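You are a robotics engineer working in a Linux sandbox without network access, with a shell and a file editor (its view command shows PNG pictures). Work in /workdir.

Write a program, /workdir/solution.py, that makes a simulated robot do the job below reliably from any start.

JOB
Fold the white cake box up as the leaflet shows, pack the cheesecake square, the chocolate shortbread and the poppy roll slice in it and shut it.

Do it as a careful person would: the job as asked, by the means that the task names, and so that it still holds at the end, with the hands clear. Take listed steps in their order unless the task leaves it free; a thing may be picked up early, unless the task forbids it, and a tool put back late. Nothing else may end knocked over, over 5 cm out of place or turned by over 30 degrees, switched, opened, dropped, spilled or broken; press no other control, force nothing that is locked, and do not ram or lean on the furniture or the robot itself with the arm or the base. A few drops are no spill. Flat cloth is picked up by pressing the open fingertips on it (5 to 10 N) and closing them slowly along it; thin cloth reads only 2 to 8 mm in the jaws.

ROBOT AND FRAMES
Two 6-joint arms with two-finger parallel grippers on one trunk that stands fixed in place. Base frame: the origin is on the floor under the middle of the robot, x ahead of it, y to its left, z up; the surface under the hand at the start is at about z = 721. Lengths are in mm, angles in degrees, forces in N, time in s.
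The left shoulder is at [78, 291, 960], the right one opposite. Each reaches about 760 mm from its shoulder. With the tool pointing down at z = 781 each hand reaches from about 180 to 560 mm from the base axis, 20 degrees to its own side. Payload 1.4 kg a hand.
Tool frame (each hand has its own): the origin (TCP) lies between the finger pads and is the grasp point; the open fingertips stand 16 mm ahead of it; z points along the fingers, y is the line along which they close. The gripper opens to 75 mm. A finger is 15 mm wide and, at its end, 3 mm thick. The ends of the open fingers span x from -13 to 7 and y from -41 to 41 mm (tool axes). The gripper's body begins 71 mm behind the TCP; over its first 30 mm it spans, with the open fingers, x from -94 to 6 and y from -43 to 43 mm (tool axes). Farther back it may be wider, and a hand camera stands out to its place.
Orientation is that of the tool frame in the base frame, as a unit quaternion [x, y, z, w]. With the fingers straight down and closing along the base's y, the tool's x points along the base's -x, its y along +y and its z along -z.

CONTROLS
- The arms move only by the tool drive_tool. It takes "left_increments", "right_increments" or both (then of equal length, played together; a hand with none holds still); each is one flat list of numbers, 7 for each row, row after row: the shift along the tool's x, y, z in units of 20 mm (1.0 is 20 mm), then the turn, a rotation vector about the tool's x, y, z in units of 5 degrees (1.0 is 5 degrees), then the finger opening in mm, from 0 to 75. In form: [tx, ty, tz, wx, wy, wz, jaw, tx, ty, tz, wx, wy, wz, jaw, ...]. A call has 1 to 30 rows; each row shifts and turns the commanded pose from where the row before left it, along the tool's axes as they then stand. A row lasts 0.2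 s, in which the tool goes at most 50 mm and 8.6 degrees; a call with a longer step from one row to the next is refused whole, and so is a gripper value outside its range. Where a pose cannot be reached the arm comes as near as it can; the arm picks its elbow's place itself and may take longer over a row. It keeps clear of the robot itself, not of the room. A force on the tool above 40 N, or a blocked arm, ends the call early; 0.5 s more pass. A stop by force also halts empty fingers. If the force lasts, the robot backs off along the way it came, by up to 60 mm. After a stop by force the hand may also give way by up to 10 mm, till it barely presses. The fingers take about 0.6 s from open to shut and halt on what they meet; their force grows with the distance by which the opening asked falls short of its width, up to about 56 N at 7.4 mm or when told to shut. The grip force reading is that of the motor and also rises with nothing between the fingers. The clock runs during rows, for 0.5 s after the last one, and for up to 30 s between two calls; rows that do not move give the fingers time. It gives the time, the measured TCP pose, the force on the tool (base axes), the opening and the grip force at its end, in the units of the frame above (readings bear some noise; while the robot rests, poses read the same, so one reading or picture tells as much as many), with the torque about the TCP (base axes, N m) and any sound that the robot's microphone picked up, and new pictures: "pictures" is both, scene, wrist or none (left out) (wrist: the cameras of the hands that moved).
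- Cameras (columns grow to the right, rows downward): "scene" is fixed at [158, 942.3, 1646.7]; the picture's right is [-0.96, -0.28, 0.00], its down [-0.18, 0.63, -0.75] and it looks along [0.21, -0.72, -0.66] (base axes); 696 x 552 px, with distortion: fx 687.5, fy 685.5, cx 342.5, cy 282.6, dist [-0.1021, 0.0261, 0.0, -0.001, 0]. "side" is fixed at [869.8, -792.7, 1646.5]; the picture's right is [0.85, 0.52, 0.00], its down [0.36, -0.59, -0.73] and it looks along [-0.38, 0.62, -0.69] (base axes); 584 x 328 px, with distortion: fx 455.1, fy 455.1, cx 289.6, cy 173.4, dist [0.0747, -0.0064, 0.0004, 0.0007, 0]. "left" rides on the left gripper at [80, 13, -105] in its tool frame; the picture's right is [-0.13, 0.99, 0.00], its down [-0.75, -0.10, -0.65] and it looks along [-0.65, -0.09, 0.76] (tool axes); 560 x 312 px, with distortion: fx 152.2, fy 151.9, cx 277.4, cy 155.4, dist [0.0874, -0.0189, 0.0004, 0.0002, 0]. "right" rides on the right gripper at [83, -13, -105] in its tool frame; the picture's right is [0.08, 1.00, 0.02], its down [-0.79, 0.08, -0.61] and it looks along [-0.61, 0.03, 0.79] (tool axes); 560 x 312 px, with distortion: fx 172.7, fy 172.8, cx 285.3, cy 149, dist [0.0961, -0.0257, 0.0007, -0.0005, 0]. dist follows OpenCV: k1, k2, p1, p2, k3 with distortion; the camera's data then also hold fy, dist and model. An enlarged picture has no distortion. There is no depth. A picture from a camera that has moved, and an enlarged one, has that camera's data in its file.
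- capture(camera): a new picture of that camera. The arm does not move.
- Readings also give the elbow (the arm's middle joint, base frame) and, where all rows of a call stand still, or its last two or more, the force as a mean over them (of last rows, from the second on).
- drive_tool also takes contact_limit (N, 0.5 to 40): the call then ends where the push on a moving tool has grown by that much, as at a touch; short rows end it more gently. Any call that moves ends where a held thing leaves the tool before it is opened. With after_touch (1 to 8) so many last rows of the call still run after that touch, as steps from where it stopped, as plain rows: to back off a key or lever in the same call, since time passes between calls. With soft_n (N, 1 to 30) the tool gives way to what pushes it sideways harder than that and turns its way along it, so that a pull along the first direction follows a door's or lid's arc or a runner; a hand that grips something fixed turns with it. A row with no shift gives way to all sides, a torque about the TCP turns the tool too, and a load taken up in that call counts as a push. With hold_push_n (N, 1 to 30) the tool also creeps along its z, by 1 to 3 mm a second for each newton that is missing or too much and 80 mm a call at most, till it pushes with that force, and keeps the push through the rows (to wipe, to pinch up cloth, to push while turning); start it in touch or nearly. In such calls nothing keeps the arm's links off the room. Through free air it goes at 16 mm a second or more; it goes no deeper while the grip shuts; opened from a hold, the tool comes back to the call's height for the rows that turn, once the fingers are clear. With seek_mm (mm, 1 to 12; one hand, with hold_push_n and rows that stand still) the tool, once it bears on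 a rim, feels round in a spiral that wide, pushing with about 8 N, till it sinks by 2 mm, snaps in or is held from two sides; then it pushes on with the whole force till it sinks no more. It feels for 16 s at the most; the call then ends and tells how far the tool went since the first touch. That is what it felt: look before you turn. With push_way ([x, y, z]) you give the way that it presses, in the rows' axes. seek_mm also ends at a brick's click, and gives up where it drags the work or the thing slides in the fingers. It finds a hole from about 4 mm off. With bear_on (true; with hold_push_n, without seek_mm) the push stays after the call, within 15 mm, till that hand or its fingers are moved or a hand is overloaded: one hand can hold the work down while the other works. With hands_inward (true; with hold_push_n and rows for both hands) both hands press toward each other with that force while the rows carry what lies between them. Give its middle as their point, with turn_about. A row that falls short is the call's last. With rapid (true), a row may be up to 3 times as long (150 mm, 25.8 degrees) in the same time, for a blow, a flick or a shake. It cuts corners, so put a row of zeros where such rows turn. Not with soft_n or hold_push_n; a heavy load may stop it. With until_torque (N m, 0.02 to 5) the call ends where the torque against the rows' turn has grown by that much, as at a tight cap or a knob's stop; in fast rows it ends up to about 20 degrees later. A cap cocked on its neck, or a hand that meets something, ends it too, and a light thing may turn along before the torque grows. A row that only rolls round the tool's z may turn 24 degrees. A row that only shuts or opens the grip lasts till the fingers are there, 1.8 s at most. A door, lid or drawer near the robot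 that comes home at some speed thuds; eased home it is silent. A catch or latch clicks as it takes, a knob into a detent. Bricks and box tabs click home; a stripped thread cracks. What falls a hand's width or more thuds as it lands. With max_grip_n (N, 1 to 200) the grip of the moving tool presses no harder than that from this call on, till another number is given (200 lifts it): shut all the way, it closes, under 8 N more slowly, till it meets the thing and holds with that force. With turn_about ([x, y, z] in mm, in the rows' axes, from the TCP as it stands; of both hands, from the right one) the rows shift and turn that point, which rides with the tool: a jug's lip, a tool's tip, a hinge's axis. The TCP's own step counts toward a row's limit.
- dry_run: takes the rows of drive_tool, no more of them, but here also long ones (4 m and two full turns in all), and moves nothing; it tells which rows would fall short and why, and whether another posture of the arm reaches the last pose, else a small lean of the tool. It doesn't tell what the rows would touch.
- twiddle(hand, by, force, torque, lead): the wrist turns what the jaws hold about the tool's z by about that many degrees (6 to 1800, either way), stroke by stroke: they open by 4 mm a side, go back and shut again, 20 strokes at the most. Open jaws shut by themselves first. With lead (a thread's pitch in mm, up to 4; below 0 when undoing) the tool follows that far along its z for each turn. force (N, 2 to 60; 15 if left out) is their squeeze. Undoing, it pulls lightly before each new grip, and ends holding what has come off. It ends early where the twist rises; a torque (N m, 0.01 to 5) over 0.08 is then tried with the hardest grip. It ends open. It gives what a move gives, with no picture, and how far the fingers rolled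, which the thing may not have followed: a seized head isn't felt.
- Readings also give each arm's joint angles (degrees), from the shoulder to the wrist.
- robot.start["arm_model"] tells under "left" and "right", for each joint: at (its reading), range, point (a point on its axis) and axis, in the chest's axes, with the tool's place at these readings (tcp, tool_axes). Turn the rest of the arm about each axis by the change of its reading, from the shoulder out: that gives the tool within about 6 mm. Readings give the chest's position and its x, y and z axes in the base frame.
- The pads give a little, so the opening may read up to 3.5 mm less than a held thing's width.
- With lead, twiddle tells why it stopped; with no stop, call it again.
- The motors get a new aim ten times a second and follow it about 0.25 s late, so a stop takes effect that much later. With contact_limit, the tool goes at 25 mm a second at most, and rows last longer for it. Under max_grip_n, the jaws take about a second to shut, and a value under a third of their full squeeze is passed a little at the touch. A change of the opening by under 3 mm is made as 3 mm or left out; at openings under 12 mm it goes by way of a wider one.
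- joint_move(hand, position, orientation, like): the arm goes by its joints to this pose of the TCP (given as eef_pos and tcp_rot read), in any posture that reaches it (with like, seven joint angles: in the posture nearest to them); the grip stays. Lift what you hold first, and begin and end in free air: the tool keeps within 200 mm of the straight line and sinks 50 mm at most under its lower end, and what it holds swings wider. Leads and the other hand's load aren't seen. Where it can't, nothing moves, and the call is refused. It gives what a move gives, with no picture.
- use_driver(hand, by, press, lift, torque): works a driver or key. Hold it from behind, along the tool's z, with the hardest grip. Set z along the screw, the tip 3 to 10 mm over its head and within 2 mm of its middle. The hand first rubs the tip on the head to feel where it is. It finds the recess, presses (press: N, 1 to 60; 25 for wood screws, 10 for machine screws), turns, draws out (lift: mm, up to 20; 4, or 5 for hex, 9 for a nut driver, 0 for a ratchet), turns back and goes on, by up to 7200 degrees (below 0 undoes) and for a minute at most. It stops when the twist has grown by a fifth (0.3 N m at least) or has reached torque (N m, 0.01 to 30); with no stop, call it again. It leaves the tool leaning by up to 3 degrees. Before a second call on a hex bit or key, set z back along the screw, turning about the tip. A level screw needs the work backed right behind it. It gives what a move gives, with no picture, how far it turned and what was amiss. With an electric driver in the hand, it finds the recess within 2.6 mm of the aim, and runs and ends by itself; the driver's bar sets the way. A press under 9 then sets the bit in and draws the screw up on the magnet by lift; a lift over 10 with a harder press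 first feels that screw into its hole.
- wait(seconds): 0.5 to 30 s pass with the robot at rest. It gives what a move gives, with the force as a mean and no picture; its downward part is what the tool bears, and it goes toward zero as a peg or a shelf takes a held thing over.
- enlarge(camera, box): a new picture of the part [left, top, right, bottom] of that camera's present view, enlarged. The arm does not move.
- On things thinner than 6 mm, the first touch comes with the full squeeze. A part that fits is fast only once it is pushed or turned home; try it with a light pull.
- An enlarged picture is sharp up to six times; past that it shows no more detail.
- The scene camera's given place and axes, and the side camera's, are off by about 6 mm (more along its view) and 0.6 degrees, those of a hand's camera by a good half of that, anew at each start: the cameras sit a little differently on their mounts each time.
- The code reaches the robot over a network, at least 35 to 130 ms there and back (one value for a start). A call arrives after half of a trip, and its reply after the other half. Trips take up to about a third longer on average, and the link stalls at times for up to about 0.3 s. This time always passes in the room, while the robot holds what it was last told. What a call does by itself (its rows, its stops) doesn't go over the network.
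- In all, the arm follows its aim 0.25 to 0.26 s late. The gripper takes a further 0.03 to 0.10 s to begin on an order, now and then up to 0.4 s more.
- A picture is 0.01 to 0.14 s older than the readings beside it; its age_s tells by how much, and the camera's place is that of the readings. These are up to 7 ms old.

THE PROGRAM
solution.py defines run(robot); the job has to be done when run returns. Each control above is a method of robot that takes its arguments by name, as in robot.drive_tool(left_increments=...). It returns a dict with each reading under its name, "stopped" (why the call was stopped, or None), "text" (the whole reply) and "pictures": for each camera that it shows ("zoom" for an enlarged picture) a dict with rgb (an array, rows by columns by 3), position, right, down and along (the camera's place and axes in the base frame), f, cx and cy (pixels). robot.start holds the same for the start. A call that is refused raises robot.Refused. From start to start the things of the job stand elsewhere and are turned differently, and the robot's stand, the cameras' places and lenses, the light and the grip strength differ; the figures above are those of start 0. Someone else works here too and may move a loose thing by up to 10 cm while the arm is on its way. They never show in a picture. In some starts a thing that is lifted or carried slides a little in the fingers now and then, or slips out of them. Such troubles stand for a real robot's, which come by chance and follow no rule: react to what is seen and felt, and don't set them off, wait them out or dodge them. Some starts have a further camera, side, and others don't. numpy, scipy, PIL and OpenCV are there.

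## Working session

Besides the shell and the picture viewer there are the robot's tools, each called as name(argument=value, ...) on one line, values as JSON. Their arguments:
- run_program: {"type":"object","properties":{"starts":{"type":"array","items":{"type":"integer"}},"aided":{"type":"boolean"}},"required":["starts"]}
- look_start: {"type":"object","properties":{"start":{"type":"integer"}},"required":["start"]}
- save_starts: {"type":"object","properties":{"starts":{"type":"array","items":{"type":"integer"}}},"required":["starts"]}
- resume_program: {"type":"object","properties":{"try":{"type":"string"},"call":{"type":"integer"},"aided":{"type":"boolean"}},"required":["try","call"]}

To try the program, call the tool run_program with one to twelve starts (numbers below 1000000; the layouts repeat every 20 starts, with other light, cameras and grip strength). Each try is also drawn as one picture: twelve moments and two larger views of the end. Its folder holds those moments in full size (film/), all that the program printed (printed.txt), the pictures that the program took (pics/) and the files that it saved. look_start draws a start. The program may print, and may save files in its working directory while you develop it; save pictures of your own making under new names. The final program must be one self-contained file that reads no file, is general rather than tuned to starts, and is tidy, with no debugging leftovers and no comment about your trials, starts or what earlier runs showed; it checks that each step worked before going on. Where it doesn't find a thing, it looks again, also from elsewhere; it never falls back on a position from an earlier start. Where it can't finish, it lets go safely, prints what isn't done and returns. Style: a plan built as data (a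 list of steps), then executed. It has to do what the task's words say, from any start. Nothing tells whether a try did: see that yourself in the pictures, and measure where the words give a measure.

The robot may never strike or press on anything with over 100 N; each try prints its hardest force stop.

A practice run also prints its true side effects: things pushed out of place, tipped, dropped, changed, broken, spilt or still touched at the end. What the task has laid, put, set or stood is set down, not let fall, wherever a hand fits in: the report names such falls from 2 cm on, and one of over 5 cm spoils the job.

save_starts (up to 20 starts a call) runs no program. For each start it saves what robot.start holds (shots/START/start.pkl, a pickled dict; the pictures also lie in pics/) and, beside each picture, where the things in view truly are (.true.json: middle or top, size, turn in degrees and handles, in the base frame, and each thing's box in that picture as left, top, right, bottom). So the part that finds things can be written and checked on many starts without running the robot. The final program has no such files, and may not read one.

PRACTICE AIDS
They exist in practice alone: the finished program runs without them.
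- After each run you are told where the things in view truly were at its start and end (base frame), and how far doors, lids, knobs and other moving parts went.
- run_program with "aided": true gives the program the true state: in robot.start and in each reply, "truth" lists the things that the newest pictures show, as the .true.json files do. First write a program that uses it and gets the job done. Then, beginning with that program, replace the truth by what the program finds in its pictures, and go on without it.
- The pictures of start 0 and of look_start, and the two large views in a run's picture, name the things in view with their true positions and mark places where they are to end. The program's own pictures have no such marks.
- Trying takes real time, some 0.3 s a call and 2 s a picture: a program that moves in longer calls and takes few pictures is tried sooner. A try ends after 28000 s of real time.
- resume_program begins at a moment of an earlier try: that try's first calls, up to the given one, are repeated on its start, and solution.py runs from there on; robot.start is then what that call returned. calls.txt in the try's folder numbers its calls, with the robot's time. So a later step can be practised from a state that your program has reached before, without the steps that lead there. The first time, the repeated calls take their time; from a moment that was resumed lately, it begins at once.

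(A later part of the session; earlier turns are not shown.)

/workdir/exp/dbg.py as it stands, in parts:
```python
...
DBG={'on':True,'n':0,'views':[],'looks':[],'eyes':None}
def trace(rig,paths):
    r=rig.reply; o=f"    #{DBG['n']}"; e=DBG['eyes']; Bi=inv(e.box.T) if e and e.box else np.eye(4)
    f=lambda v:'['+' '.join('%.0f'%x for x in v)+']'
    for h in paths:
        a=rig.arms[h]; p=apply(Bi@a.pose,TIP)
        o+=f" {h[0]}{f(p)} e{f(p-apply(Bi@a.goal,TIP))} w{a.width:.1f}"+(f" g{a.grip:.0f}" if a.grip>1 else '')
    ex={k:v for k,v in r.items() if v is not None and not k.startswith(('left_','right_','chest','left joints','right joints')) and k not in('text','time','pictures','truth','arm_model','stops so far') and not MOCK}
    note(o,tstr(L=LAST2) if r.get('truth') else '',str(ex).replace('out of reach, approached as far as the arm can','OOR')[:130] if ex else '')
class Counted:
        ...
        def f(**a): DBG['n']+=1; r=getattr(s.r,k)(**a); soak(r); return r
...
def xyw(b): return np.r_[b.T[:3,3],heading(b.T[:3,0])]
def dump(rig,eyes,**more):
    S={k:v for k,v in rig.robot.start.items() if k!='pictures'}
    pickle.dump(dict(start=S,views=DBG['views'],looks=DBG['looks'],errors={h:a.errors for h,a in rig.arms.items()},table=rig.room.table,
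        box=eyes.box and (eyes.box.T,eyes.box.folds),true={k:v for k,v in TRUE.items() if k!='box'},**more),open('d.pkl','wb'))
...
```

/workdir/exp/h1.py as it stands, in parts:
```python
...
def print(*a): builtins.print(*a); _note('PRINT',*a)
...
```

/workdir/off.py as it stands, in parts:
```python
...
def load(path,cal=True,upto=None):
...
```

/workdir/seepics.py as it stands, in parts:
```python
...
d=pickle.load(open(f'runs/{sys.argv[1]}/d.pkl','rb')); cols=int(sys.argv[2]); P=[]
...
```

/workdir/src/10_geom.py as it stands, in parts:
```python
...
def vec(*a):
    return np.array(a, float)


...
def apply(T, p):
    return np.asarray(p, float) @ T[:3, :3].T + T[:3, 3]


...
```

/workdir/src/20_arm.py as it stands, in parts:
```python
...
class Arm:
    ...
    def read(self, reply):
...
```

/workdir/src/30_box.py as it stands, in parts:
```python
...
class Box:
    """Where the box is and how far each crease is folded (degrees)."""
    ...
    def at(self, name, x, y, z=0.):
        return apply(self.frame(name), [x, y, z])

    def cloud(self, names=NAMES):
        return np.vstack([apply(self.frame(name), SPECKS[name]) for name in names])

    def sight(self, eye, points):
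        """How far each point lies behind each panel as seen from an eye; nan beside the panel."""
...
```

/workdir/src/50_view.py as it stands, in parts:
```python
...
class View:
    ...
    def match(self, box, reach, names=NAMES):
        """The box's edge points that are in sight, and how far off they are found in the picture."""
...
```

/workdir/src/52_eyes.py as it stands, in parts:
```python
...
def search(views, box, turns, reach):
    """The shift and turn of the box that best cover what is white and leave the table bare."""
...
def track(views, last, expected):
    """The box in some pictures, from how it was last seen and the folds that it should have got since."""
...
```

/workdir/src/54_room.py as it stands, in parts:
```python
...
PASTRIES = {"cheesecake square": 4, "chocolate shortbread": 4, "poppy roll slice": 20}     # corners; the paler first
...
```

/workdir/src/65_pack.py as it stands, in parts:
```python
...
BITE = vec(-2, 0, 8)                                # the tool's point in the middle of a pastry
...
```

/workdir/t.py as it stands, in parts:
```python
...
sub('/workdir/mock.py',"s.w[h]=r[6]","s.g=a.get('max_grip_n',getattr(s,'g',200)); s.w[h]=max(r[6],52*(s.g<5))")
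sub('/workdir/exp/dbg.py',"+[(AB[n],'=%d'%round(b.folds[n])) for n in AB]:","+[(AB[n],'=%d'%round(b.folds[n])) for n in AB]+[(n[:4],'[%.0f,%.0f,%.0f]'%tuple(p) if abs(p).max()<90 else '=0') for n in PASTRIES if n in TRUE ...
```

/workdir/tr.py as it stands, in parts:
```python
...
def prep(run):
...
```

```bash
cd /workdir; grep -n "raise the back" -A9 runs/064_start136/log.txt | cut -c1-220; echo; ./lg 064_start136 560 680 | cut -c1-400; echo; ./lg 064_start134 600 | cut -c1-520; echo; ./lg 064_start131 660 | cut -c1-520
```

```text
253:#314 raise the back wall and the lid cpu31
254-merit 11.3
255-chosen [('right', (180, 0)), ('left', ('front wall', -15, 0, 1))]
256-    #315 l[-1 88 72] e[-1 -2 -1] w44.0 bw=0  
257-    #316 r[-1 -396 85] e[-1 -1 -0] w0.0 g44  
258-  look#319 bw=0 |[0.7 2.7 0.7]
259-    #320 l[1 87 19] e[1 -3 1] w44.0  
260-    #321 l[0 88 18] e[0 -1 0] w5.5 g58 beF=93 wt=89 iw=92 lid=0  
261-    #322 r[-2 -377 12] e[-2 -2 1] w0.0 g44  
262-    #323 l[1 95 18] e[1 1 1] w5.5 g59 box[369,129,739]y-3t11 bw=15 lid=-2  

064_start136 #565 |[-0.5 3.3 0.1] inspect 64.6 [11. -1.4 0. ] -13.7 49.4 #582 box[369,149,721]y7t0 bw=0 chee[36,-34,12] |[0.4 2. 0.3]
#585 pack chocolate shortbread merit 14.5 pack L (24 180) 24 (-35 -35) 90 #592 |[-3.4 2.7 0.1] inspect 58.3 [-2.6 2.2 0. ] 0.4 50.9 gone [chocolate shortbread] #611 choc[-35,-33,10] | gone [chocolate shortbread] PRINT Trouble on trying to pack chocolate shortbread: chocolate shortbread is not to be seen gone [chocolate shortbread] #625 |[ 0.9 2.5 -0.1]
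#625 pack chocolate shortbread gone [chocolate shortbread] #628 |[ 1. 2.4 -0.1] gone [chocolate shortbread] PRINT Trouble on trying to pack chocolate shortbread: chocolate shortbread is not to be seen gone [chocolate shortbread] #642 |[ 0.9 2.4 -0.1]
#642 pack chocolate shortbread gone [chocolate shortbread] #645 |[ 0.9 2.3 -0.1] gone [chocolate shortbread] PRINT Trouble on trying to pack chocolate shortbread: chocolate shortbread is not to be seen gone [chocolate shortbread] #659 |[ 1.2 2.5 -0.1]
#659 pack chocolate shortbread gone [chocolate shortbread] #662 |[ 1.2 2.7 -0.1] gone [chocolate shortbread] PRINT Trouble on trying to pack chocolate shortbread: chocolate shortbread is not to be seen gone [chocolate shortbread] #676 |[ 1. 2.5 -0.1]
#676 pack chocolate shortbread gone [chocolate shortbread] #679 |[ 1.3 2.7 -0.1]

064_start134 #610 box[352,162,719]y-7t0 lid=1 fl=16 |
#610 prise flap table merit 10.8 [(R (0.75 -1 15))] #627 box[354,171,719]y-7t0 fl=38 |[-1.5 2.6 0.8]
#627 stand flap up [(R (0.75 -1 14))] #641 box[349,172,719]y-7t0 fl=67 |
#641 pack cheesecake square merit 14.4 pack R (28 90) 28 (35 -35) 90 #648 bw=0 | inspect 100 [ 0. -0.5 0. ] -0.3 49.5
#657 r[65 -493 56] e[28 -458 -40] w14 {stopped: stopped in row 5 (R hand): held thing L tool; commanded pose is now measured one stopped in PRINT Trouble on trying to pack cheesecake square: stopped in row 5 (R hand): held thing L tool; commanded pose is now measured one
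#665 pack cheesecake square merit 14.4 pack R (28 180) 28 (35 -35) 90 inspect 95.1 [0.8 2.1 0. ] -1.9 49.3
#679 r[38 -35 92] e[1 -0 -4] w19.1 {stopped: stopped in row 1 (R hand): held thing L tool; commanded pose is now measured one stopped in PRINT Trouble on trying to pack cheesecake square: cheesecake square is not in fingers gone [cheesecake square] found cheesecake square [380.6 142.2 719.3] #691 box[349,173,718]y-7t0 chee[37,-34,13] |
#691 pack chocolate shortbread merit 13.2 pack R (12 90) 12 (-35 -35) 90 #698 lid=0 | inspect 97.7 [ 0.7 -8.3 0. ] 14.6 51.3 PRINT Trouble on trying to pack chocolate shortbread: chocolate shortbread has moved
#705 pack chocolate shortbread merit 13.2 pack R (12 90) 12 (-35 -35) 90 inspect 100 [-0.7 -1. 0. ] -0.4 50.8 #731 choc[-34,-36,11] |
#734 pack poppy roll slice merit 14.6 pack L (20 180) 20 (0 31) 0 #742 |[-3.6 -0.3 1.1] inspect 75 [14.1 -6.9 0. ] -0 49.8 PRINT Trouble on trying to pack poppy roll slice: poppy roll slice has moved #749 |[-2.7 0.5 1.1]
#749 pack poppy roll slice #752 |[-2.7 0.5 1.1] merit 14.1 pack L (28 180) 24 (0 31) 0 #756 |[-4. -0.8 1. ] inspect 80 [-1.5 -1.6 0. ] 0 52.2 #773 popp[-5,35,11] |[-0.4 2.4 0.9] #776 |[-0.4 2.5 0.9]
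#776 shut lid merit 9.9 [(R (180 0)) (L (front wall -15 0 1)) (L (180 0)) (L (180 15))] #792 box[351,178,718]y-7t0 wt=89 iw=92 bw=88 lid=12 chee[38,-35,13] popp[-5,34,11] |wN-11 #798 box[351,176,718]y-7t0 wt=88 iw=91 bw=89 chee[36,-34,13] choc[-34,-35,11] popp[-5,33,11] |[-3.8 0.8 0.2]wN-10 #815 box[351,174,718]y-7t0 beF=90 beN=90 bw=88 lid=92 fl=88 popp[-6,33,11] |[-1.6 2.4 0.4]wN-10 PRINT The box is folded packed and shut.
END 817 box[351,174,718]y-7t0 sF=91 sN=90 feF=90 feN=90 beF=90 beN=90 fw=90 wt=88 iw=91 bw=88 lid=92 wF=97 wN=98 fl=88 chee[36,-34,13] choc[-34,-35,11] popp[-6,33,11] t1204

064_start131 PRINT Trouble on trying to pack poppy roll slice: box has moved
#668 pack poppy roll slice #671 |[1.4 3.9 0.4] merit 14.4 pack R (28 180) 28 (0 31) 0 #675 |[ 4.2 10.9 0.6] inspect 97.6 [-1.7 2.7 0. ] 0 46.6 PRINT Trouble on trying to pack poppy roll slice: box has moved #695 |[3.1 7.2 0.6]
#695 pack poppy roll slice #698 |[2.8 6.6 0.5] merit 14.4 pack R (28 180) 28 (0 31) 0 #702 |[ 4.3 10.7 0.7] inspect 80.4 [2.8 2.8 0. ] 0 46.6 PRINT Trouble on trying to pack poppy roll slice: box has moved
#720 pack poppy roll slice merit 14.4 pack R (28 198) 28 (0 31) 0 inspect 89.1 [-0.1 1.4 0. ] -0 46.5
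#735 r[181 -148 63] e[181 -181 -32] w21.6 {stopped: stopped in row 6 (R hand): held thing L tool; commanded pose is now measured one stopped in PRINT Trouble on trying to pack poppy roll slice: stopped in row 6 (R hand): held thing L tool; commanded pose is now measured one
#743 pack poppy roll slice merit 14.4 pack R (32 180) 32 (0 31) 0 #751 |[3.1 7. 0.5] inspect 84.8 [-3.4 1.2 0. ] 0 46.6 #769 popp[0,40,12] |
#772 shut lid move 3 [363. 179. -1.] #786 box[350,180,721]y-1t0 chee[42,-32,13] choc[-33,-40,12] popp[1,41,12] | merit 10 [(R (180 -30)) (L (front wall -15 0 1)) (L (180 0)) (L (180 15))] #791 |[0.6 2.2 0.5] #802 box[350,186,721]y-1t0 wt=90 iw=91 bw=90 lid=9 choc[-32,-41,12] popp[2,40,12] | #808 wt=88 lid=8 popp[2,36,12] | PRINT Trouble on trying to shut lid: out of reach #829 box[349,186,721]y0t0 beF=90 beN=90 bw=88 lid=92 wN=98 fl=88 chee[42,-33,13] choc[-33,-40,12] popp[3,36,12] |[-0.7 3.2 0.3]lid-20
#829 shut lid merit 10 [(R (180 -30)) (L (180 -15)) (L (180 15))] gone [chocolate shortbread] #834 |[2. 2.4 0.4]lid-20 #852 box[349,187,721]y0t0 choc[-33,-41,12] |[-0. 2.5 0.5] PRINT The box is folded packed and shut.
END 854 box[349,187,721]y0t0 sF=91 sN=90 feF=90 feN=90 beF=90 beN=90 fw=90 wt=88 iw=91 bw=87 lid=92 wF=97 wN=98 fl=88 chee[42,-33,13] choc[-33,-41,12] popp[3,36,12] t1291
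```

```bash
cd /workdir && sed -n 262,285p runs/064_start136/log.txt | cut -c1-170; echo; grep -E "#(65[3-7]|67[4-9]) " runs/064_start134/log.txt | cut -c1-130; echo; grep -h "held thing left" runs/0{59,60,63,64}*/log.txt | grep '^    #' | cut -c1-90; sed -n 655,658p runs/064_start134/calls.txt | cut -c1-200; sed -n 677,680p runs/064_start134/calls.txt | cut -c1-200; cat seepics.py; python3 seepics.py 064_start136 3 609 610 611 613 615 617 619 620 621 622
```

```text
    #323 l[1 95 18] e[1 1 1] w5.5 g59 box[369,129,739]y-3t11 bw=15 lid=-2  
    #324 r[-1 -321 75] e[-1 -1 -2] w0.0 g44 box[369,129,739]y-3t12 bw=22 lid=4  
    #325 l[0 91 18] e[0 2 0] w5.5 g58 box[369,128,722]y-2t1 bw=14 lid=11 fl=2  
    #326 r[0 -55 240] e[0 -2 0] w0.0 g44 box[369,128,722]y-3t1 bw=91  
  look#330 box[369,128,722]y-3t1 sN=91 beF=93 wt=89 iw=92 bw=91 lid=10 fl=2 |
    #331 r[-1 -357 180] e[-2 -116 178] w0.0 g43 box[369,128,721]y-3t0 sN=91 bw=33 lid=-1 fl=1  
    #332 r[2 -241 4] e[0 -0 2] w0.0 g44 bw=0 lid=0  
    #333 l[2 91 54] e[1 3 -6] w5.9 g58 box[369,129,753]y-3t2 wt=88 iw=93 lid=24 fl=2  
    #335 l[2 93 21] e[1 4 3] w5.5 g58 box[370,130,723]y-3t0 wt=89 iw=92 lid=2 fl=1  
    #336 r[2 -239 5] e[0 2 3] w0.0 g44 box[370,130,723]y-2t0  
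    #337 r[-0 -241 75] e[-2 -0 -2] w0.0 g44 box[370,130,722]y-3t1 lid=4  
    #338 l[2 92 20] e[1 4 2] w5.5 g58  
    #339 l[1 92 20] e[0 3 2] w44.0 box[370,129,721]y-3t0 wt=88 iw=91  
    #340 l[1 91 72] e[1 2 -1] w44.0  
gone ['cheesecake square']
  look#343 box[370,129,721]y-3t0 wt=88 iw=91 bw=0 lid=4 fl=1 |
#343 prise the far wing off the table cpu35
merit 12.0
chosen [('right', (-0.3, 1, 20))]
    #344 l[-113 209 191] e[3 1 2] w44.0 bw=-2  
    #345 r[99 -258 69] e[-0 0 1] w74.7  
gone ['chocolate shortbread']
  look#348 bw=-2 |
    #349 r[100 -254 19] e[0 -1 1] w74.7  

    #653 r[65 -496 7] e[1 -1 0] w75.1  
    #654 r[63 -495 6] e[-1 0 -1] w75.1  
    #655 r[63 -493 6] e[-1 2 -1] w75.1  
    #656 r[63 -493 6] e[-1 2 -1] w48.4 g1  
    #657 r[65 -493 56] e[28 -458 -40] w14.0  {'stopped': 'stopped in row 5 (right hand): the held thing left the tool; the command
    #674 r[62 -491 35] e[-1 -0 -0] w75.1  
    #675 r[62 -492 7] e[-1 -1 0] w75.1  
    #676 r[62 -491 7] e[-1 -0 -0] w45.7 g2  
    #677 r[45 -197 94] e[8 -162 -2] w45.7 g3 bw=-2  
    #678 r[38 -35 94] e[1 0 -2] w40.1 box[349,173,718]y-7t0 bw=0 chee[37,-34,13]  
    #679 r[38 -35 92] e[1 -0 -4] w19.1  {'stopped': 'stopped in row 1 (right hand): the held thing left the tool; the commanded po

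    #635 r[199 -262 55] e[199 -295 -41] w29.4  {'stopped': 'stopped in row 6 (right hand):
    #655 r[63 -438 92] e[28 -403 -3] w17.6  {'stopped': 'stopped in row 11 (right hand): t
    #792 l[-3 28 43] e[-2 -0 38] w19.0 popp[-2,31,11]  {'stopped': 'stopped in row 7 (left
    #691 r[143 -253 81] e[179 -218 -12] w24.2  {'stopped': 'stopped in row 8 (right hand):
    #580 l[137 -117 56] e[102 -82 -39] w27.3  {'stopped': 'stopped in row 6 (left hand): t
    #735 r[181 -148 63] e[181 -181 -32] w21.6  {'stopped': 'stopped in row 6 (right hand):
    #657 r[65 -493 56] e[28 -458 -40] w14.0  {'stopped': 'stopped in row 5 (right hand): t
    #679 r[38 -35 92] e[1 -0 -4] w19.1  {'stopped': 'stopped in row 1 (right hand): the he
655 999.7 s drive_tool
656 1001.8 s drive_tool
657 1004.6 s drive_tool
658 1005.3 s joint_move
677 1028.7 s drive_tool
678 1032.2 s drive_tool
679 1033.6 s drive_tool
680 1034.3 s joint_move
import sys,pickle,cv2,numpy as np
# seepics.py run cols call call ... : raw pictures taken at those calls
d=pickle.load(open(f'runs/{sys.argv[1]}/d.pkl','rb')); cols=int(sys.argv[2]); P=[]
for n in sys.argv[3:]:
    for v in d['views']:
        if v[5]==int(n):
            I=cv2.imdecode(v[0]['rgb'],1)[...,::-1]
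            if v[2] is None: I=cv2.resize(I[130:390,60:527],(560,312),interpolation=cv2.INTER_CUBIC) if I.shape[0]>400 else cv2.resize(I,(560,312))
            I=cv2.resize(I,(560,312)).copy(); cv2.putText(I,n,(5,20),0,.6,(0,0,255),2); P.append(I)
while len(P)%cols: P.append(0*P[0])
cv2.imwrite('pics/m.png',np.vstack([np.hstack(P[i:i+cols]) for i in range(0,len(P),cols)]))
```

View /workdir/pics/m.png

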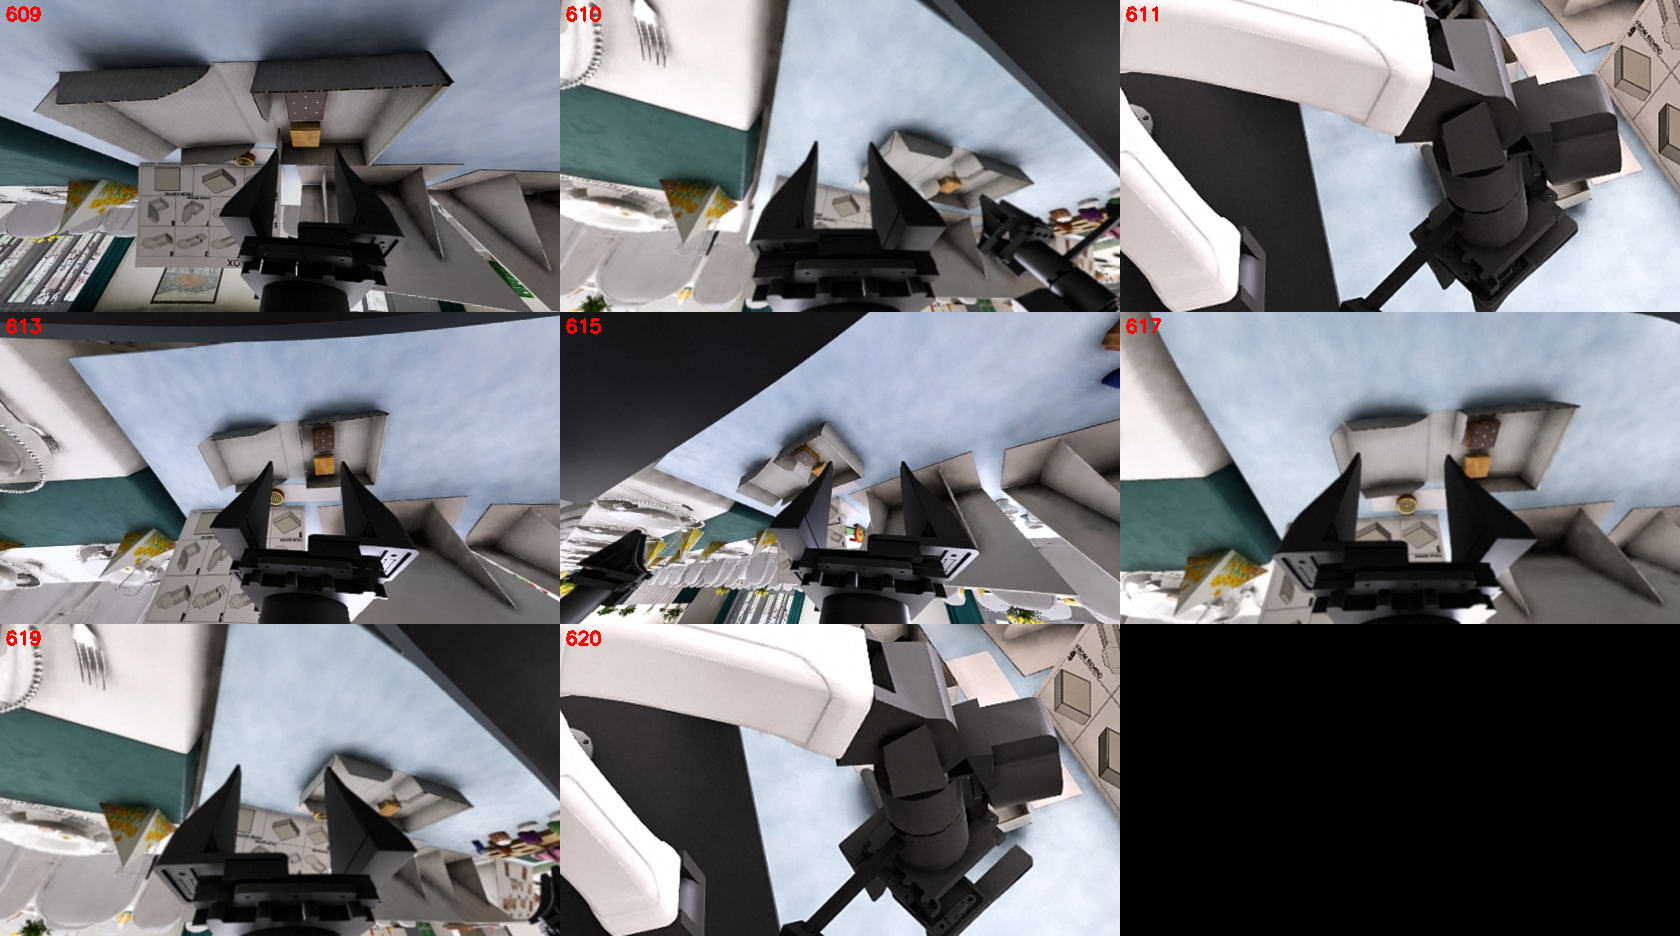

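```bash
cd /workdir && python3 seepics.py 064_start136 3 328 329 330 && cat tr.py off.py | cut -c1-260; grep -E "^    #(81[0-9]|82[0-6]) |out of reach" runs/064_start131/log.txt | cut -c1-170; python3 - <<'EOF'
import re,glob
for p in sorted(glob.glob('/workdir/runs/059*')+glob.glob('/workdir/runs/06[034]*')):
    L=open(p+'/log.txt').read().split('\n'); o=p[-8:].lstrip('start_')+':'; name=''
    for i,l in enumerate(L):
        if re.match(r'#\d+ pack',l): name=l.split()[3][:3]
        if l.startswith('inspect') and L[i+1].startswith('    #'):
            w=float(l.split()[-1]); ws=[]
            for m in L[i+1:i+18]:
                if not m.startswith('    #'): break
                x=re.search(r' w([\d.]+)(?: g(\d+))?',m)
                if 'held' in m: ws.append('X'); break
                if float(x[1])<w+4: ws.append('%.0f'%(w-float(x[1])))
            o+=' '+name+'('+','.join(ws[:2]+ws[-1:])+')'
    print(o)
EOF
```

```text
from off import *
AB=dict(zip(NAMES,'base fw wt iw bw lid fl sF feF beF wF sN feN beN wN'.split()))
def prep(run):
    d=load(glob.glob(f'runs/{run}')[0],True,0); n0=d.looks[0][0][0]; S=[d.view(i) for i in range(n0)]
    cam=lambda v:v.arm.name if v.arm else v.rgb.shape
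    d.pal={c:np.median([v.palette for v in S if cam(v)==c],0) for c in map(cam,S)}
    fit(S,Box(*d.looks[0][1:3]),{},(18,12,8,5,3,2),list(d.arms.values())); d.sc={cam(v):v.T for v in S if not v.arm}
    for h in HANDS: d.arms[h].errors=d.errors[h]
    def views(ids):
        V=[]
        for i in ids:
            a=d.raw[i][2]; c=a[0] if a else S[0].rgb.shape; v=d.view(i,d.pal[c]); V.append(v)
            if not a: v.T=v.given=d.sc[c]
        t=V[-1].true
        return V,t.moved(d.G@pose(t.T[:3,3]*[1,1,0],t.T[:3,:3]))
    d.get=views; d.S=S
    return d
SHOW=[]; PICS=[]
def crop(v,b):
    c=np.int32(v.project(b.cloud().mean(0))[0]*2); I=np.pad(draw(v,b,2,2),((400,400),(400,400),(0,0)))
    return cv2.resize(I[c[1]+400-195:c[1]+400+195,c[0]+50:c[0]+750],(560,312),interpolation=cv2.INTER_AREA)
def one(run):
    d=prep(run); folds=FLAT.folds; o=run+': '; E=[]; Sh=[]; t0=time.process_time()
    for ids,T,f,ex,n in d.looks:
        V,t=d.get(ids); ex=dict(ex or {})
        for k in list(ex):
            if 'side' in k and ex[k]>80: ex={**dict.fromkeys(family(k),-9),**ex}
        if f['inner wall']>80: folds={**folds,**LATCHED}
        b=track(V,Box(T,folds),ex); folds=b.folds
        if n in SHOW: PICS.extend([draw(v,b,2,1) for v in V[:2]]+[crop(V[2],b)])
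        e=(xyw(b)-xyw(t))[[0,1,3]]; E.append(e); s=support(V,b); Sh.append(s[0])
        w=(str(e) if (abs(e)>[2.5,2.5,1.5]).any() else '')+''.join('%s%+d'%(AB[k],b.folds[k]-t.folds[k]) for k in NAMES if abs(b.folds[k]-t.folds[k])>(4 if k in (ex or {}) else 7))
        if w or s[0]<.55: o+='#%d(%.2f)%s '%(n,s[0],w)
    return o[:700]+f' | mean {np.mean(E,0)} sd {np.std(E,0)} share {np.percentile(Sh,[0,10,50])*100} cpu {(time.process_time()-t0)/len(E):.1f}'
if __name__=='__main__':
    from multiprocessing import Pool
    cv2.setNumThreads(1)
    for s in Pool(2).imap(one,[p[5:] for a in sys.argv[1:] for p in sorted(glob.glob(f'runs/{a}'))]): print(s,flush=True)
import glob,pickle,sys
def note(*a): pass
exec(''.join(open(f).read() for f in sorted(glob.glob('/workdir/src/*.py'))))
np.set_printoptions(precision=1,suppress=True,linewidth=200)
def start(n): return pickle.load(open(f'/workdir/shots/{n}/start.pkl','rb'))
import json,time
def things(n): return {t['name']:t for f in glob.glob(f'/workdir/shots/{n}/pics/*true.json') for t in json.load(open(f))['things']}
def draw(v,box,reach=3,k=2):
    I=cv2.resize(v.rgb,None,fx=k,fy=k,interpolation=cv2.INTER_CUBIC); m=v.match(box,reach)
    for p,n,o,f,r in zip(v.project(m.points)[0],m.normals,m.offsets,m.found,m.rim):
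        cv2.circle(I,tuple(np.int32(np.rint((p+.5)*k-.5))),1,((0,255,0) if r else (0,0,255)) if f and abs(o)<1.3 else (255,0,0),-1)
    return I
def sheet(T,c):
    T=T+[T[0]*0]*(-len(T)%c); cv2.imwrite('/workdir/pics/m.png',np.vstack([np.hstack(T[i:i+c]) for i in range(0,len(T),c)])[...,::-1])
def xyw(b): return np.r_[b.T[:3,3],heading(b.T[:3,0])]
class D: pass
def load(path,cal=True,upto=None):
    d=D(); d.__dict__.update(pickle.load(open(path+'/d.pkl','rb'))); d.arms={h:Arm(d.start,h) for h in HANDS}; d.raw=d.views
    if cal:
        for h in HANDS: d.arms[h].errors=d.errors[h]
    def view(i,palette=None):
        p,table,a,T,f,n=d.raw[i]; p=dict(p); p['rgb']=cv2.imdecode(p['rgb'],1); arm=None
        if a: arm=d.arms[a[0]]; arm.q,arm.way,arm.push=a[1:]
        v=View(p,table,arm,palette); v.true=Box(T,f); v.n=n; return v
    d.view=view; d.views=[view(i) for i in range(len(d.raw))[:upto]]
    return d
import zlib
def restore(n,ck=None):
    ck=pickle.loads(zlib.decompress(ck or open(f'/workdir/ck/{n}','rb').read()))
    class R: pass
    R.start=dict(start(n),pictures={}); rig=Rig(R); eyes=Eyes(rig)
    for h,x in rig.arms.items(): x.__dict__.update(ck['arms'][h])
    rig.room=Room(ck['table'],np.float32(ck['depth'])); eyes.heights=ck['heights']; eyes.believe(Box(*ck['box'])); eyes.pastries={k:Pastry(*p) for k,p in ck['pastries'].items()}; eyes.furnish()
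    return rig,eyes
def topview(rig,eyes,k=2):
    H=(rig.room.distances==0).sum(2)*8.; I=np.zeros(H.shape+(3,),np.uint8); I[:]=(90,130,220); I[rig.room.depth<0]=60; I[footprint(eyes.box.cloud())]+=30
    I[H>0]=np.c_[np.full((H>0).sum(),255),np.clip(255-H[H>0]*2.2,0,255),0*H[H>0]]
    return I
def flip(I,k=2): return cv2.resize(I[::-1,::-1],None,fx=k,fy=k,interpolation=0)
    #810 r[4 -25 84] e[-1 2 2] w0.0 g41 lid=67  
    #811 l[-7 75 157] e[-1 1 1] w0.0 g42  
    #812 l[-7 67 100] e[-1 -1 1] w55.9  
    #813 r[3 -93 42] e[-2 1 -0] w0.0 g41 lid=68  
    #814 l[-7 57 100] e[-1 2 2] w29.4 bw=88 lid=71 fl=112 choc[-33,-41,12]  
    #815 l[-8 62 77] e[-2 0 1] w29.4 g1 box[349,186,721]y0t0 bw=87 lid=80 fl=111 chee[42,-33,13] choc[-33,-40,12] popp[3,36,12]  
    #816 l[-9 65 71] e[-4 -1 -2] w32.7 bw=88 lid=85 fl=92  
    #817 l[-7 67 73] e[-1 6 2] w21.6 beF=90 beN=90 bw=87 lid=86  
    #818 l[-7 62 55] e[-1 0 1] w21.6 bw=88 lid=92 wN=98 fl=88  
    #820 l[-7 62 55] e[-1 0 1] w21.6  
    #821 l[-7 62 125] e[-1 0 -4] w21.6  
    #822 r[-27 -131 79] e[3 6 -6] w0.0 g42  {'right hand OOR': "row 4 (row 4: the arm would meet the robot's body; short by 8.0 mm and 0.0 degrees)"}
PRINT Trouble on trying to shut the lid: out of reach
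    #825 l[-7 62 125] e[-0 -1 -0] w21.6  
    #826 r[-26 -131 80] e[-1 1 -0] w0.0 g41  
69: che(2,6,6) cho(-0,3,3) pop(4,4,4)
71: che(2,6,6) cho(-0,6,6) pop(1,5,5)
72: che(1,4,4) cho(4,4,4) pop(0,X,X) pop(-0,6,-4)
74: che(1,X,X) che(4,4,4) cho(4,4,4) cho(2,2,2) pop(3,6,X)
76: che(2,5,5) cho(2,2,2) pop(2,6,6)
85: che(6,6,-4) cho(0,4,4) pop(5,10,-1)
80: che(6,6,-4) cho(4,4,4) pop(1,5,5)
82: (2,2,-3) (2,6,-4) (2,2,2)
88: che(0,3,3) cho(0,3,3) pop(3,6,-4)
89: che(0,5,6) cho(2,3,3) pop(3,7,-3)
90: che(2,5,5) cho(0,4,4) pop(1,4,4)
93: che(-0,6,6) cho(0,4,4) pop(5,5,5)
101: che(4,5,5) cho(0,0,-0) pop(4,5,5)
103: che(2,8,8) cho(2,X,X) cho(1,7,7) pop(5,8,8)
104:
106: che(-0,4,4) cho(-0,3,3) pop(-0,4,4)
107: che(1,5,5) cho(-0,7,9) pop(4,5,5)
115: che(-0,X,X) che(3,6,6) cho(-0,2,2) pop(7,7,7)
117: che(2,6,6) cho(2,6,6) pop(1,7,7)
118: che(6,6,6) cho(-1,4,4) pop(4,6,6)
119: che(3,5,5) cho(2,6,6) pop(4,8,8)
122: che(4,4,4) cho(5,5,5) pop(1,7,7)
124: (4,9,9) che(1,5,5) cho(0,4,4) pop(5,5,5)
125: che(5,5,5) cho(-0,-0) cho(-2,4,4) pop(6,6,6)
131: che(2,5,5) cho(-3,7,7) pop(1,7,7) pop(-1,3,3) pop(-0,3,3) pop(-1,X,X) pop(-0,4,4)
132: che(2,3,3) cho(4,4,4) pop(-0,3,3)
134: che(1,X,X) che(4,4,X) cho(2,6,6) pop(6,6,6)
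136: che(1,4,4) cho(2,2,2)
```

View /workdir/pics/m.png

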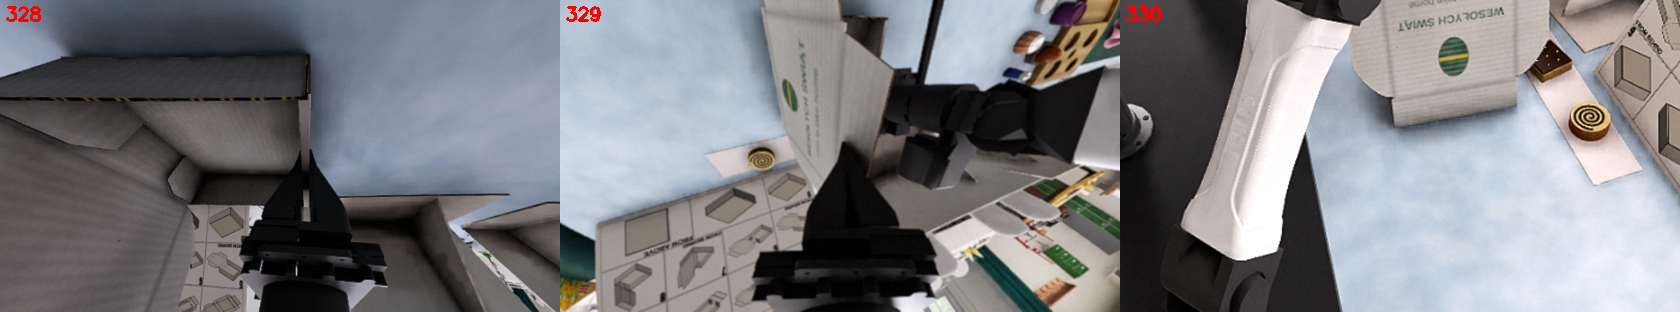

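```bash
cd /workdir && python3 - <<'EOF'
s=open('exp/dbg.py').read()
a='''    ex={k:v for k,v in r.items() if v is not None'''
b='''        for n in PASTRIES:
            if r.get('truth') and n in TRUE and a.width<62 and 'G' in DBG:
                c=apply(DBG['G'],vec(*TRUE[n]['centre'])-TRUE['box'].T[2,3]*Z)-apply(a.pose,BITE)
                if np.linalg.norm(c)<30: o+=f" {n[:3]}{f(c)}t{TRUE[n].get('tilt')}"
'''
assert a in s; open('exp/dbg.py','w').write(s.replace(a,b+a))
EOF
./mk 'stop="pack the chocolate shortbread"' 064_start134 641 && echo ok
```

```text
ok
```

resume_program(try="064_start134", call=641, aided=true)

```text
start 134: the program ran to its end; ended at 1046 s after 62 calls; force stops 0; side effects: none; picture: runs/065_start134/film.png
truly, at the start (base frame, mm): white cake box middle [285.0, 33.0, 718.0], turned 175.0 degrees; cheesecake square middle [354.0, -326.0, 729.0], turned 157.0 degrees; white cake box inside top [285.0, 32.0, 719.0], turned 175.0 degrees; chocolate shortbread middle [449.0, -127.0, 729.0], turned 170.0 degrees; poppy roll slice middle [483.0, 89.0, 727.0], turned -56.0 degrees; white cake box left lid wing middle [366.0, -207.0, 718.0], turned to 0.0 degrees (shut 90.0, open 0.0); white cake box lid middle [263.0, -194.0, 718.0], turned to 0.0 degrees (shut 90.0, open 0.0); white cake box lid flap middle [253.0, -301.0, 718.0], turned to 0.0 degrees (shut 90.0, open 0.0); white cake box left back ear middle [385.0, -92.0, 718.0], turned to 0.0 degrees (shut 90.0, open 0.0); white cake box back wall middle [274.0, -82.0, 718.0], turned to -0.0 degrees (shut 90.0, open 0.0); white cake box right lid wing middle [160.0, -188.0, 718.0], turned to 0.0 degrees (shut 90.0, open 0.0); white cake box front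 wall middle [296.0, 148.0, 718.0], turned to -0.0 degrees (shut 90.0, open 0.0); white cake box right side middle [173.0, 44.0, 718.0], turned to 0.0 degrees (shut 90.0, open 0.0); white cake box wall top middle [299.0, 176.0, 718.0], turned to -0.0 degrees (shut 90.0, open 0.0); white cake box right front ear middle [185.0, 160.0, 718.0], turned to -0.0 degrees (shut 90.0, open 0.0); white cake box inner wall middle [301.0, 204.0, 718.0], turned to -0.0 degrees (shut 90.0, open 0.0)
truly, at the end (base frame, mm): white cake box middle [349.0, 172.0, 718.0], turned 173.0 degrees; cheesecake square middle [385.0, 133.0, 731.0], turned 173.0 degrees; white cake box inside top [349.0, 171.0, 719.0], turned 173.0 degrees; chocolate shortbread middle [450.0, -136.0, 729.0], turned -177.0 degrees; poppy roll slice middle [507.0, 174.0, 727.0], turned -52.0 degrees; white cake box left back ear middle [396.0, 80.0, 744.0], turned to 92.8 degrees (shut 90.0, open 0.0); white cake box left side middle [434.0, 162.0, 745.0], turned to 90.9 degrees (shut 90.0, open 0.0); white cake box right back ear middle [281.0, 94.0, 744.0], turned to 92.1 degrees (shut 90.0, open 0.0); white cake box back wall middle [335.0, 57.0, 718.0], turned to -0.0 degrees (shut 90.0, open 0.0); white cake box wall top middle [360.0, 259.0, 771.0], turned to 88.2 degrees (shut 90.0, open 0.0); white cake box right side middle [264.0, 183.0, 745.0], turned to 89.6 degrees (shut 90.0, open 0.0); white cake box inner wall middle [359.0, 256.0, 745.0], turned to 91.0 degrees (shut 90.0, open 0.0); white cake box left front ear middle [415.0, 252.0, 744.0], turned to 89.6 degrees (shut 90.0, open 0.0); white cake box front wall middle [360.0, 262.0, 745.0], turned to 89.5 degrees (shut 90.0, open 0.0); white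 cake box right front ear middle [303.0, 266.0, 744.0], turned to 89.6 degrees (shut 90.0, open 0.0); white cake box left lid wing middle [401.0, -67.0, 741.0], turned to 97.2 degrees (shut 90.0, open 0.0)
truly, parts that move: white cake box left lid wing turns from 90 (shut) to 0 (open) degrees: 0 at the start, 0 to 166.1 on the way, 97.2 at the end; white cake box lid turns from 90 (shut) to 0 (open) degrees: 0 at the start, -2.9 to 15.6 on the way, 1 at the end; white cake box lid flap turns from 90 (shut) to 0 (open) degrees: 0 at the start, 0 to 121.7 on the way, 67.1 at the end; white cake box left back ear turns from 90 (shut) to 0 (open) degrees: 0 at the start, -27.9 to 160 on the way, 92.8 at the end; white cake box back wall turns from 90 (shut) to 0 (open) degrees: -0 at the start, -18.8 to 3.5 on the way, -0 at the end; white cake box right lid wing turns from 90 (shut) to 0 (open) degrees: 0 at the start, 0 to 167 on the way, 98.1 at the end; white cake box front wall turns from 90 (shut) to 0 (open) degrees: -0 at the start, -0 to 90.5 on the way, 89.5 at the end; white cake box right side turns from 90 (shut) to 0 (open) degrees: 0 at the start, 0 to 147.3 on the way, 89.6 at the end
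Trouble on trying to pack the cheesecake square: stopped in row 11 (right hand): the held thing left the tool; the commanded pose is now the measured one
Trouble on trying to pack the cheesecake square: the cheesecake square has moved
```

```bash
cd /workdir && cut -c1-130 runs/065*/log.txt | head -50
```

```text
#641 pack the cheesecake square cpu1
  look#644 box[349,172,719]y-7t0 sF=91 sN=90 feF=90 feN=90 beF=93 beN=92 fw=90 wt=88 iw=91 bw=-2 lid=1 wF=97 wN=98 fl=67 |
merit 14.4
pack right (28, 90) 28 (35, -35) 90
    #645 r[66 -492 52] e[2 3 0] w75.1 box[349,172,719]y-7t0 sF=91 sN=90 feF=90 feN=90 beF=93 beN=92 fw=90 wt=88 iw=91 lid=1 wF=97 
  look#648 bw=0 |
inspect 100.0 [ 0.3 -0.6  0. ] -0.2 49.6
    #650 r[65 -493 35] e[0 2 -0] w75.1  
    #651 r[65 -494 35] e[-0 1 -0] w75.1  
    #652 r[66 -494 8] e[1 1 1] w75.1  
    #653 r[65 -494 7] e[-0 1 -0] w75.1  
    #654 r[64 -495 6] e[-1 0 -1] w46.1 g4 che[-1 -1 -4]t0  
    #655 r[62 -455 95] e[25 -420 -1] w25.0  {'stopped': 'stopped in row 11 (right hand): the held thing left the tool; the command
PRINT Trouble on trying to pack the cheesecake square: stopped in row 11 (right hand): the held thing left the tool; the commanded
    #658 l[-106 149 187] e[0 -0 0] w43.9  
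    #659 r[62 -454 95] e[0 -1 -0] w0.0 g32  
#662 pack the cheesecake square cpu3
merit 14.4
pack right (28, 180) 28 (35, -35) 90
    #666 r[62 -491 52] e[-0 1 -0] w74.5  
inspect 97.7 [-5.5 22.1  0. ] -4.6 49.1
PRINT Trouble on trying to pack the cheesecake square: the cheesecake square has moved
    #671 l[-104 150 187] e[0 -0 0] w43.9  
    #672 r[62 -492 52] e[-1 1 -0] w74.5  
    #673 r[60 -500 128] e[-0 2 -2] w74.5  
#676 pack the cheesecake square cpu5
merit 14.4
pack right (32, 90) 32 (35, -35) 90
    #680 r[57 -476 52] e[0 -1 -0] w74.5  
inspect 97.9 [0.7 2.1 0. ] 0.6 49.3
    #685 r[58 -472 34] e[-0 -1 -1] w74.5  
    #686 r[57 -473 6] e[-2 -2 -1] w74.5  
    #687 r[57 -472 7] e[-1 -0 -1] w74.5  
    #688 r[57 -471 7] e[-1 -0 -1] w47.2 g2 che[-2 -0 -4]t0  
    #689 r[43 -165 93] e[6 -130 -3] w43.7 g4 che[2 0 -5]t0 bw=-2  
    #690 r[37 -38 96] e[-1 -3 0] w43.7 g4 che[4 0 -5]t0  
    #691 r[39 -34 95] e[1 1 -1] w43.7 g4 che[4 0 -5]t1  
    #695 r[38 -36 13] e[-0 -0 5] w43.7 g4 che[4 -0 -9]t0 box[349,172,718]y-7t0 bw=0 chee[40,-34,12]  
    #696 r[38 -36 12] e[0 0 4] w60.7 che[4 -0 -7]t0 chee[40,-34,13]  
    #697 r[37 -38 87] e[-1 -2 -9] w60.7  
  look#700 box[349,172,718]y-7t0 chee[40,-34,13] |
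END 703 box[349,172,718]y-7t0 sF=91 sN=90 feF=90 feN=90 beF=93 beN=92 fw=90 wt=88 iw=91 lid=1 wF=97 wN=98 fl=67 chee[40,-34,13]  t
```

```bash
cd /workdir && cat > sheen.py <<'EOF'
from tr import *
import re
def one(run):
    d=prep(run); out=[]; W=[]
    log=open(f'runs/{run}/log.txt').read()
    ev=[(int(m[1]),k,np.array(eval('['+p+']'),float)) for m in re.finditer(r'look#(\d+)(.*)',log) for k,p in re.findall(r'(chee|choc|popp)\[([-\d,]+)\]',m[2])]
    if not ev: return run,out,W
    used={i for l in d.looks for i in l[0]}
    for j,(ids,T,f,ex,n) in enumerate(d.looks):
        if n<ev[0][0]-30: continue
        V,t=d.get(ids)
        if t.folds['back wall']>20: continue
        now={k:p for m,k,p in ev if m<=n}
        for k,p in {'e1':vec(-35,-35,10),'e2':vec(0,31,10),'e0':vec(35,-35,10)}.items():
            if all(np.abs(p-q)[:2].max()>55 for kk,q in now.items() if kk[0]!='e'): now[k]=p
        for k,p in now.items():
            P=t.at('base',p[0],p[1],.8)+np.mgrid[-10:11:10,-10:11:10,19:20].reshape(3,-1).T
            for v in V:
                s,seen=v.read(P); ok=seen&~(t.sight(v.T[:3,3],P)>0).any(0)
                C=t.cloud(['base','lid','back wall']); c,cs=v.read(C); cs&=~(t.sight(v.T[:3,3],C)>4).any(0)&(c[:,0]>-1.1)
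                if ok.sum()>5 and cs.sum()>20: out.append((k,n,v.arm.name[0] if v.arm else 's',*np.median(s[ok],0),*np.median(c[cs],0),np.linalg.norm(v.T[:3,3]-P[4])))
        i=ids[0]
        if i-1 not in used and i-3 not in used and i-4 not in used and d.raw[i-1][2] is None:
            V,t=d.get([i-3,i-2,i-1]); V0,_=d.get(d.looks[j-1][0]); b0=track(V0,Box(*d.looks[j-1][1:3]),{}); b=track(V,b0,{})
            W.append((n,(xyw(b0)-xyw(t))[[0,1,3]],(xyw(b)-xyw(t))[[0,1,3]],[(k,p) for m,k,p in ev if m==n]))
    return run,out,W
if __name__=='__main__':
    from multiprocessing import Pool
    cv2.setNumThreads(1)
    R=Pool(2).map(one,[p[5:] for p in sorted(glob.glob('runs/059*')+glob.glob('runs/06[034]*'))]); pickle.dump(R,open('/tmp/sheen.pkl','wb'))
EOF
time python3 sheen.py && python3 - <<'EOF'
import pickle,numpy as np
np.set_printoptions(precision=2,suppress=True,linewidth=200)
R=pickle.load(open('/tmp/sheen.pkl','rb'))
for k in ('chee','choc','popp','e'):
    A=np.array([o[3:] for r,out,_ in R for o in out if o[0].startswith(k) and o[2]!='s' and o[7]<300])
    print(k,len(A),'light',np.percentile(A[:,0],[0,5,50,95,100]),'tone',np.percentile(A[:,1],[0,5,50,95,100]),'dl',np.percentile(A[:,0]-A[:,2],[0,5,50,95,100]),'dt',np.percentile(A[:,1]-A[:,3],[0,5,50,95,100]))
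for r,out,_ in R:
    c=[o for o in out if o[0]=='choc' and o[2]!='s' and o[7]<300][:1]
    for o in c: print(r[-3:],o[2],np.array(o[3:7]),end='; ')
print()
goal={'chee':(35,-35),'choc':(-35,-35),'popp':(0,31)}
E=np.array([[*(p[:2]-goal[k]),*a[:2],*b[:2]] for r,_,W in R for n,a,b,ps in W for k,p in ps[-1:] if np.abs(p[:2]-goal[k]).max()<15])
print(len(E),'placed',E[:,:2].mean(0),E[:,:2].std(0),np.abs(E[:,:2]).max(0)); F=E[:,:2]+E[:,4:]-E[:,2:4]; print('corrected',F.mean(0),F.std(0),np.abs(F).max(0)); print('est before',E[:,2:4].std(0),'over',E[:,4:].std(0),np.abs(E[:,4:]).max(0))
EOF
```

```text
chee 223 light [-1.43 -0.9  -0.59 -0.35 -0.22] tone [ 4.32  4.69  6.28  9.79 11.19] dl [-1.23 -0.71 -0.41  0.    0.08] dt [ 3.2   3.46  5.18  8.64 10.13]
choc 137 light [-2.05 -1.92 -1.28 -0.86 -0.7 ] tone [1.54 1.89 3.02 5.99 7.11] dl [-1.85 -1.69 -1.09 -0.5  -0.29] dt [0.48 0.68 1.92 4.74 5.78]
popp 89 light [-1.54 -1.24 -0.59 -0.36 -0.26] tone [2.44 2.76 3.31 3.99 4.29] dl [-0.99 -0.86 -0.16  0.23  0.28] dt [1.16 1.52 2.02 2.7  2.86]
e 193 light [-1.65 -0.27 -0.05  0.1   0.16] tone [0.81 0.94 1.07 1.2  1.27] dl [-1.51 -0.03  0.1   0.29  0.38] dt [-0.17 -0.12 -0.03  0.09  0.14]
t69 r [-1.86  4.21 -0.21  1.03]; t71 l [-1.36  3.02 -0.16  1.  ]; t72 l [-1.72  4.35 -0.11  1.13]; t74 r [-1.24  3.07 -0.13  1.11]; t76 l [-1.1   1.97 -0.19  1.03]; t85 l [-1.28  2.87 -0.07  0.93]; t80 l [-0.74  1.86 -0.07  1.08]; t88 r [-1.55  3.86 -0.27  1.24]; t89 r [-1.71  3.99 -0.1   1.08]; t90 l [-1.18  2.22 -0.15  1.04]; t93 r [-1.29  2.76 -0.26  1.12]; 101 r [-1.18  2.36 -0.34  1.24]; 103 r [-1.47  3.33 -0.24  1.16]; 106 l [-1.03  2.92 -0.08  1.09]; 107 l [-1.99  5.55 -0.19  1.1 ]; 115 l [-1.08  2.25 -0.25  1.08]; 117 l [-1.26  2.76 -0.26  1.13]; 118 l [-1.23  2.65 -0.08  1.  ]; 119 r [-0.93  1.59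 -0.3   1.12]; 122 l [-1.32  3.94 -0.11  1.07]; 124 r [-1.31  2.46 -0.21  1.19]; 125 l [-1.87  6.37 -0.19  1.15]; 131 l [-0.9   2.35 -0.16  1.07]; 132 l [-0.97  2.18 -0.12  1.11]; 134 r [-1.22  2.77 -0.36  1.13]; 136 l [-0.81  1.69 -0.34  1.06]; 
77 placed [0.62 0.52] [3.43 3.66] [10. 11.]
corrected [0.51 0.61] [3.46 2.81] [11.23  7.08]
est before [1.56 2.11] over [1.16 1.36] [3.66 6.06]
real	1m22.786s
user	2m22.648s
sys	0m3.729s
```

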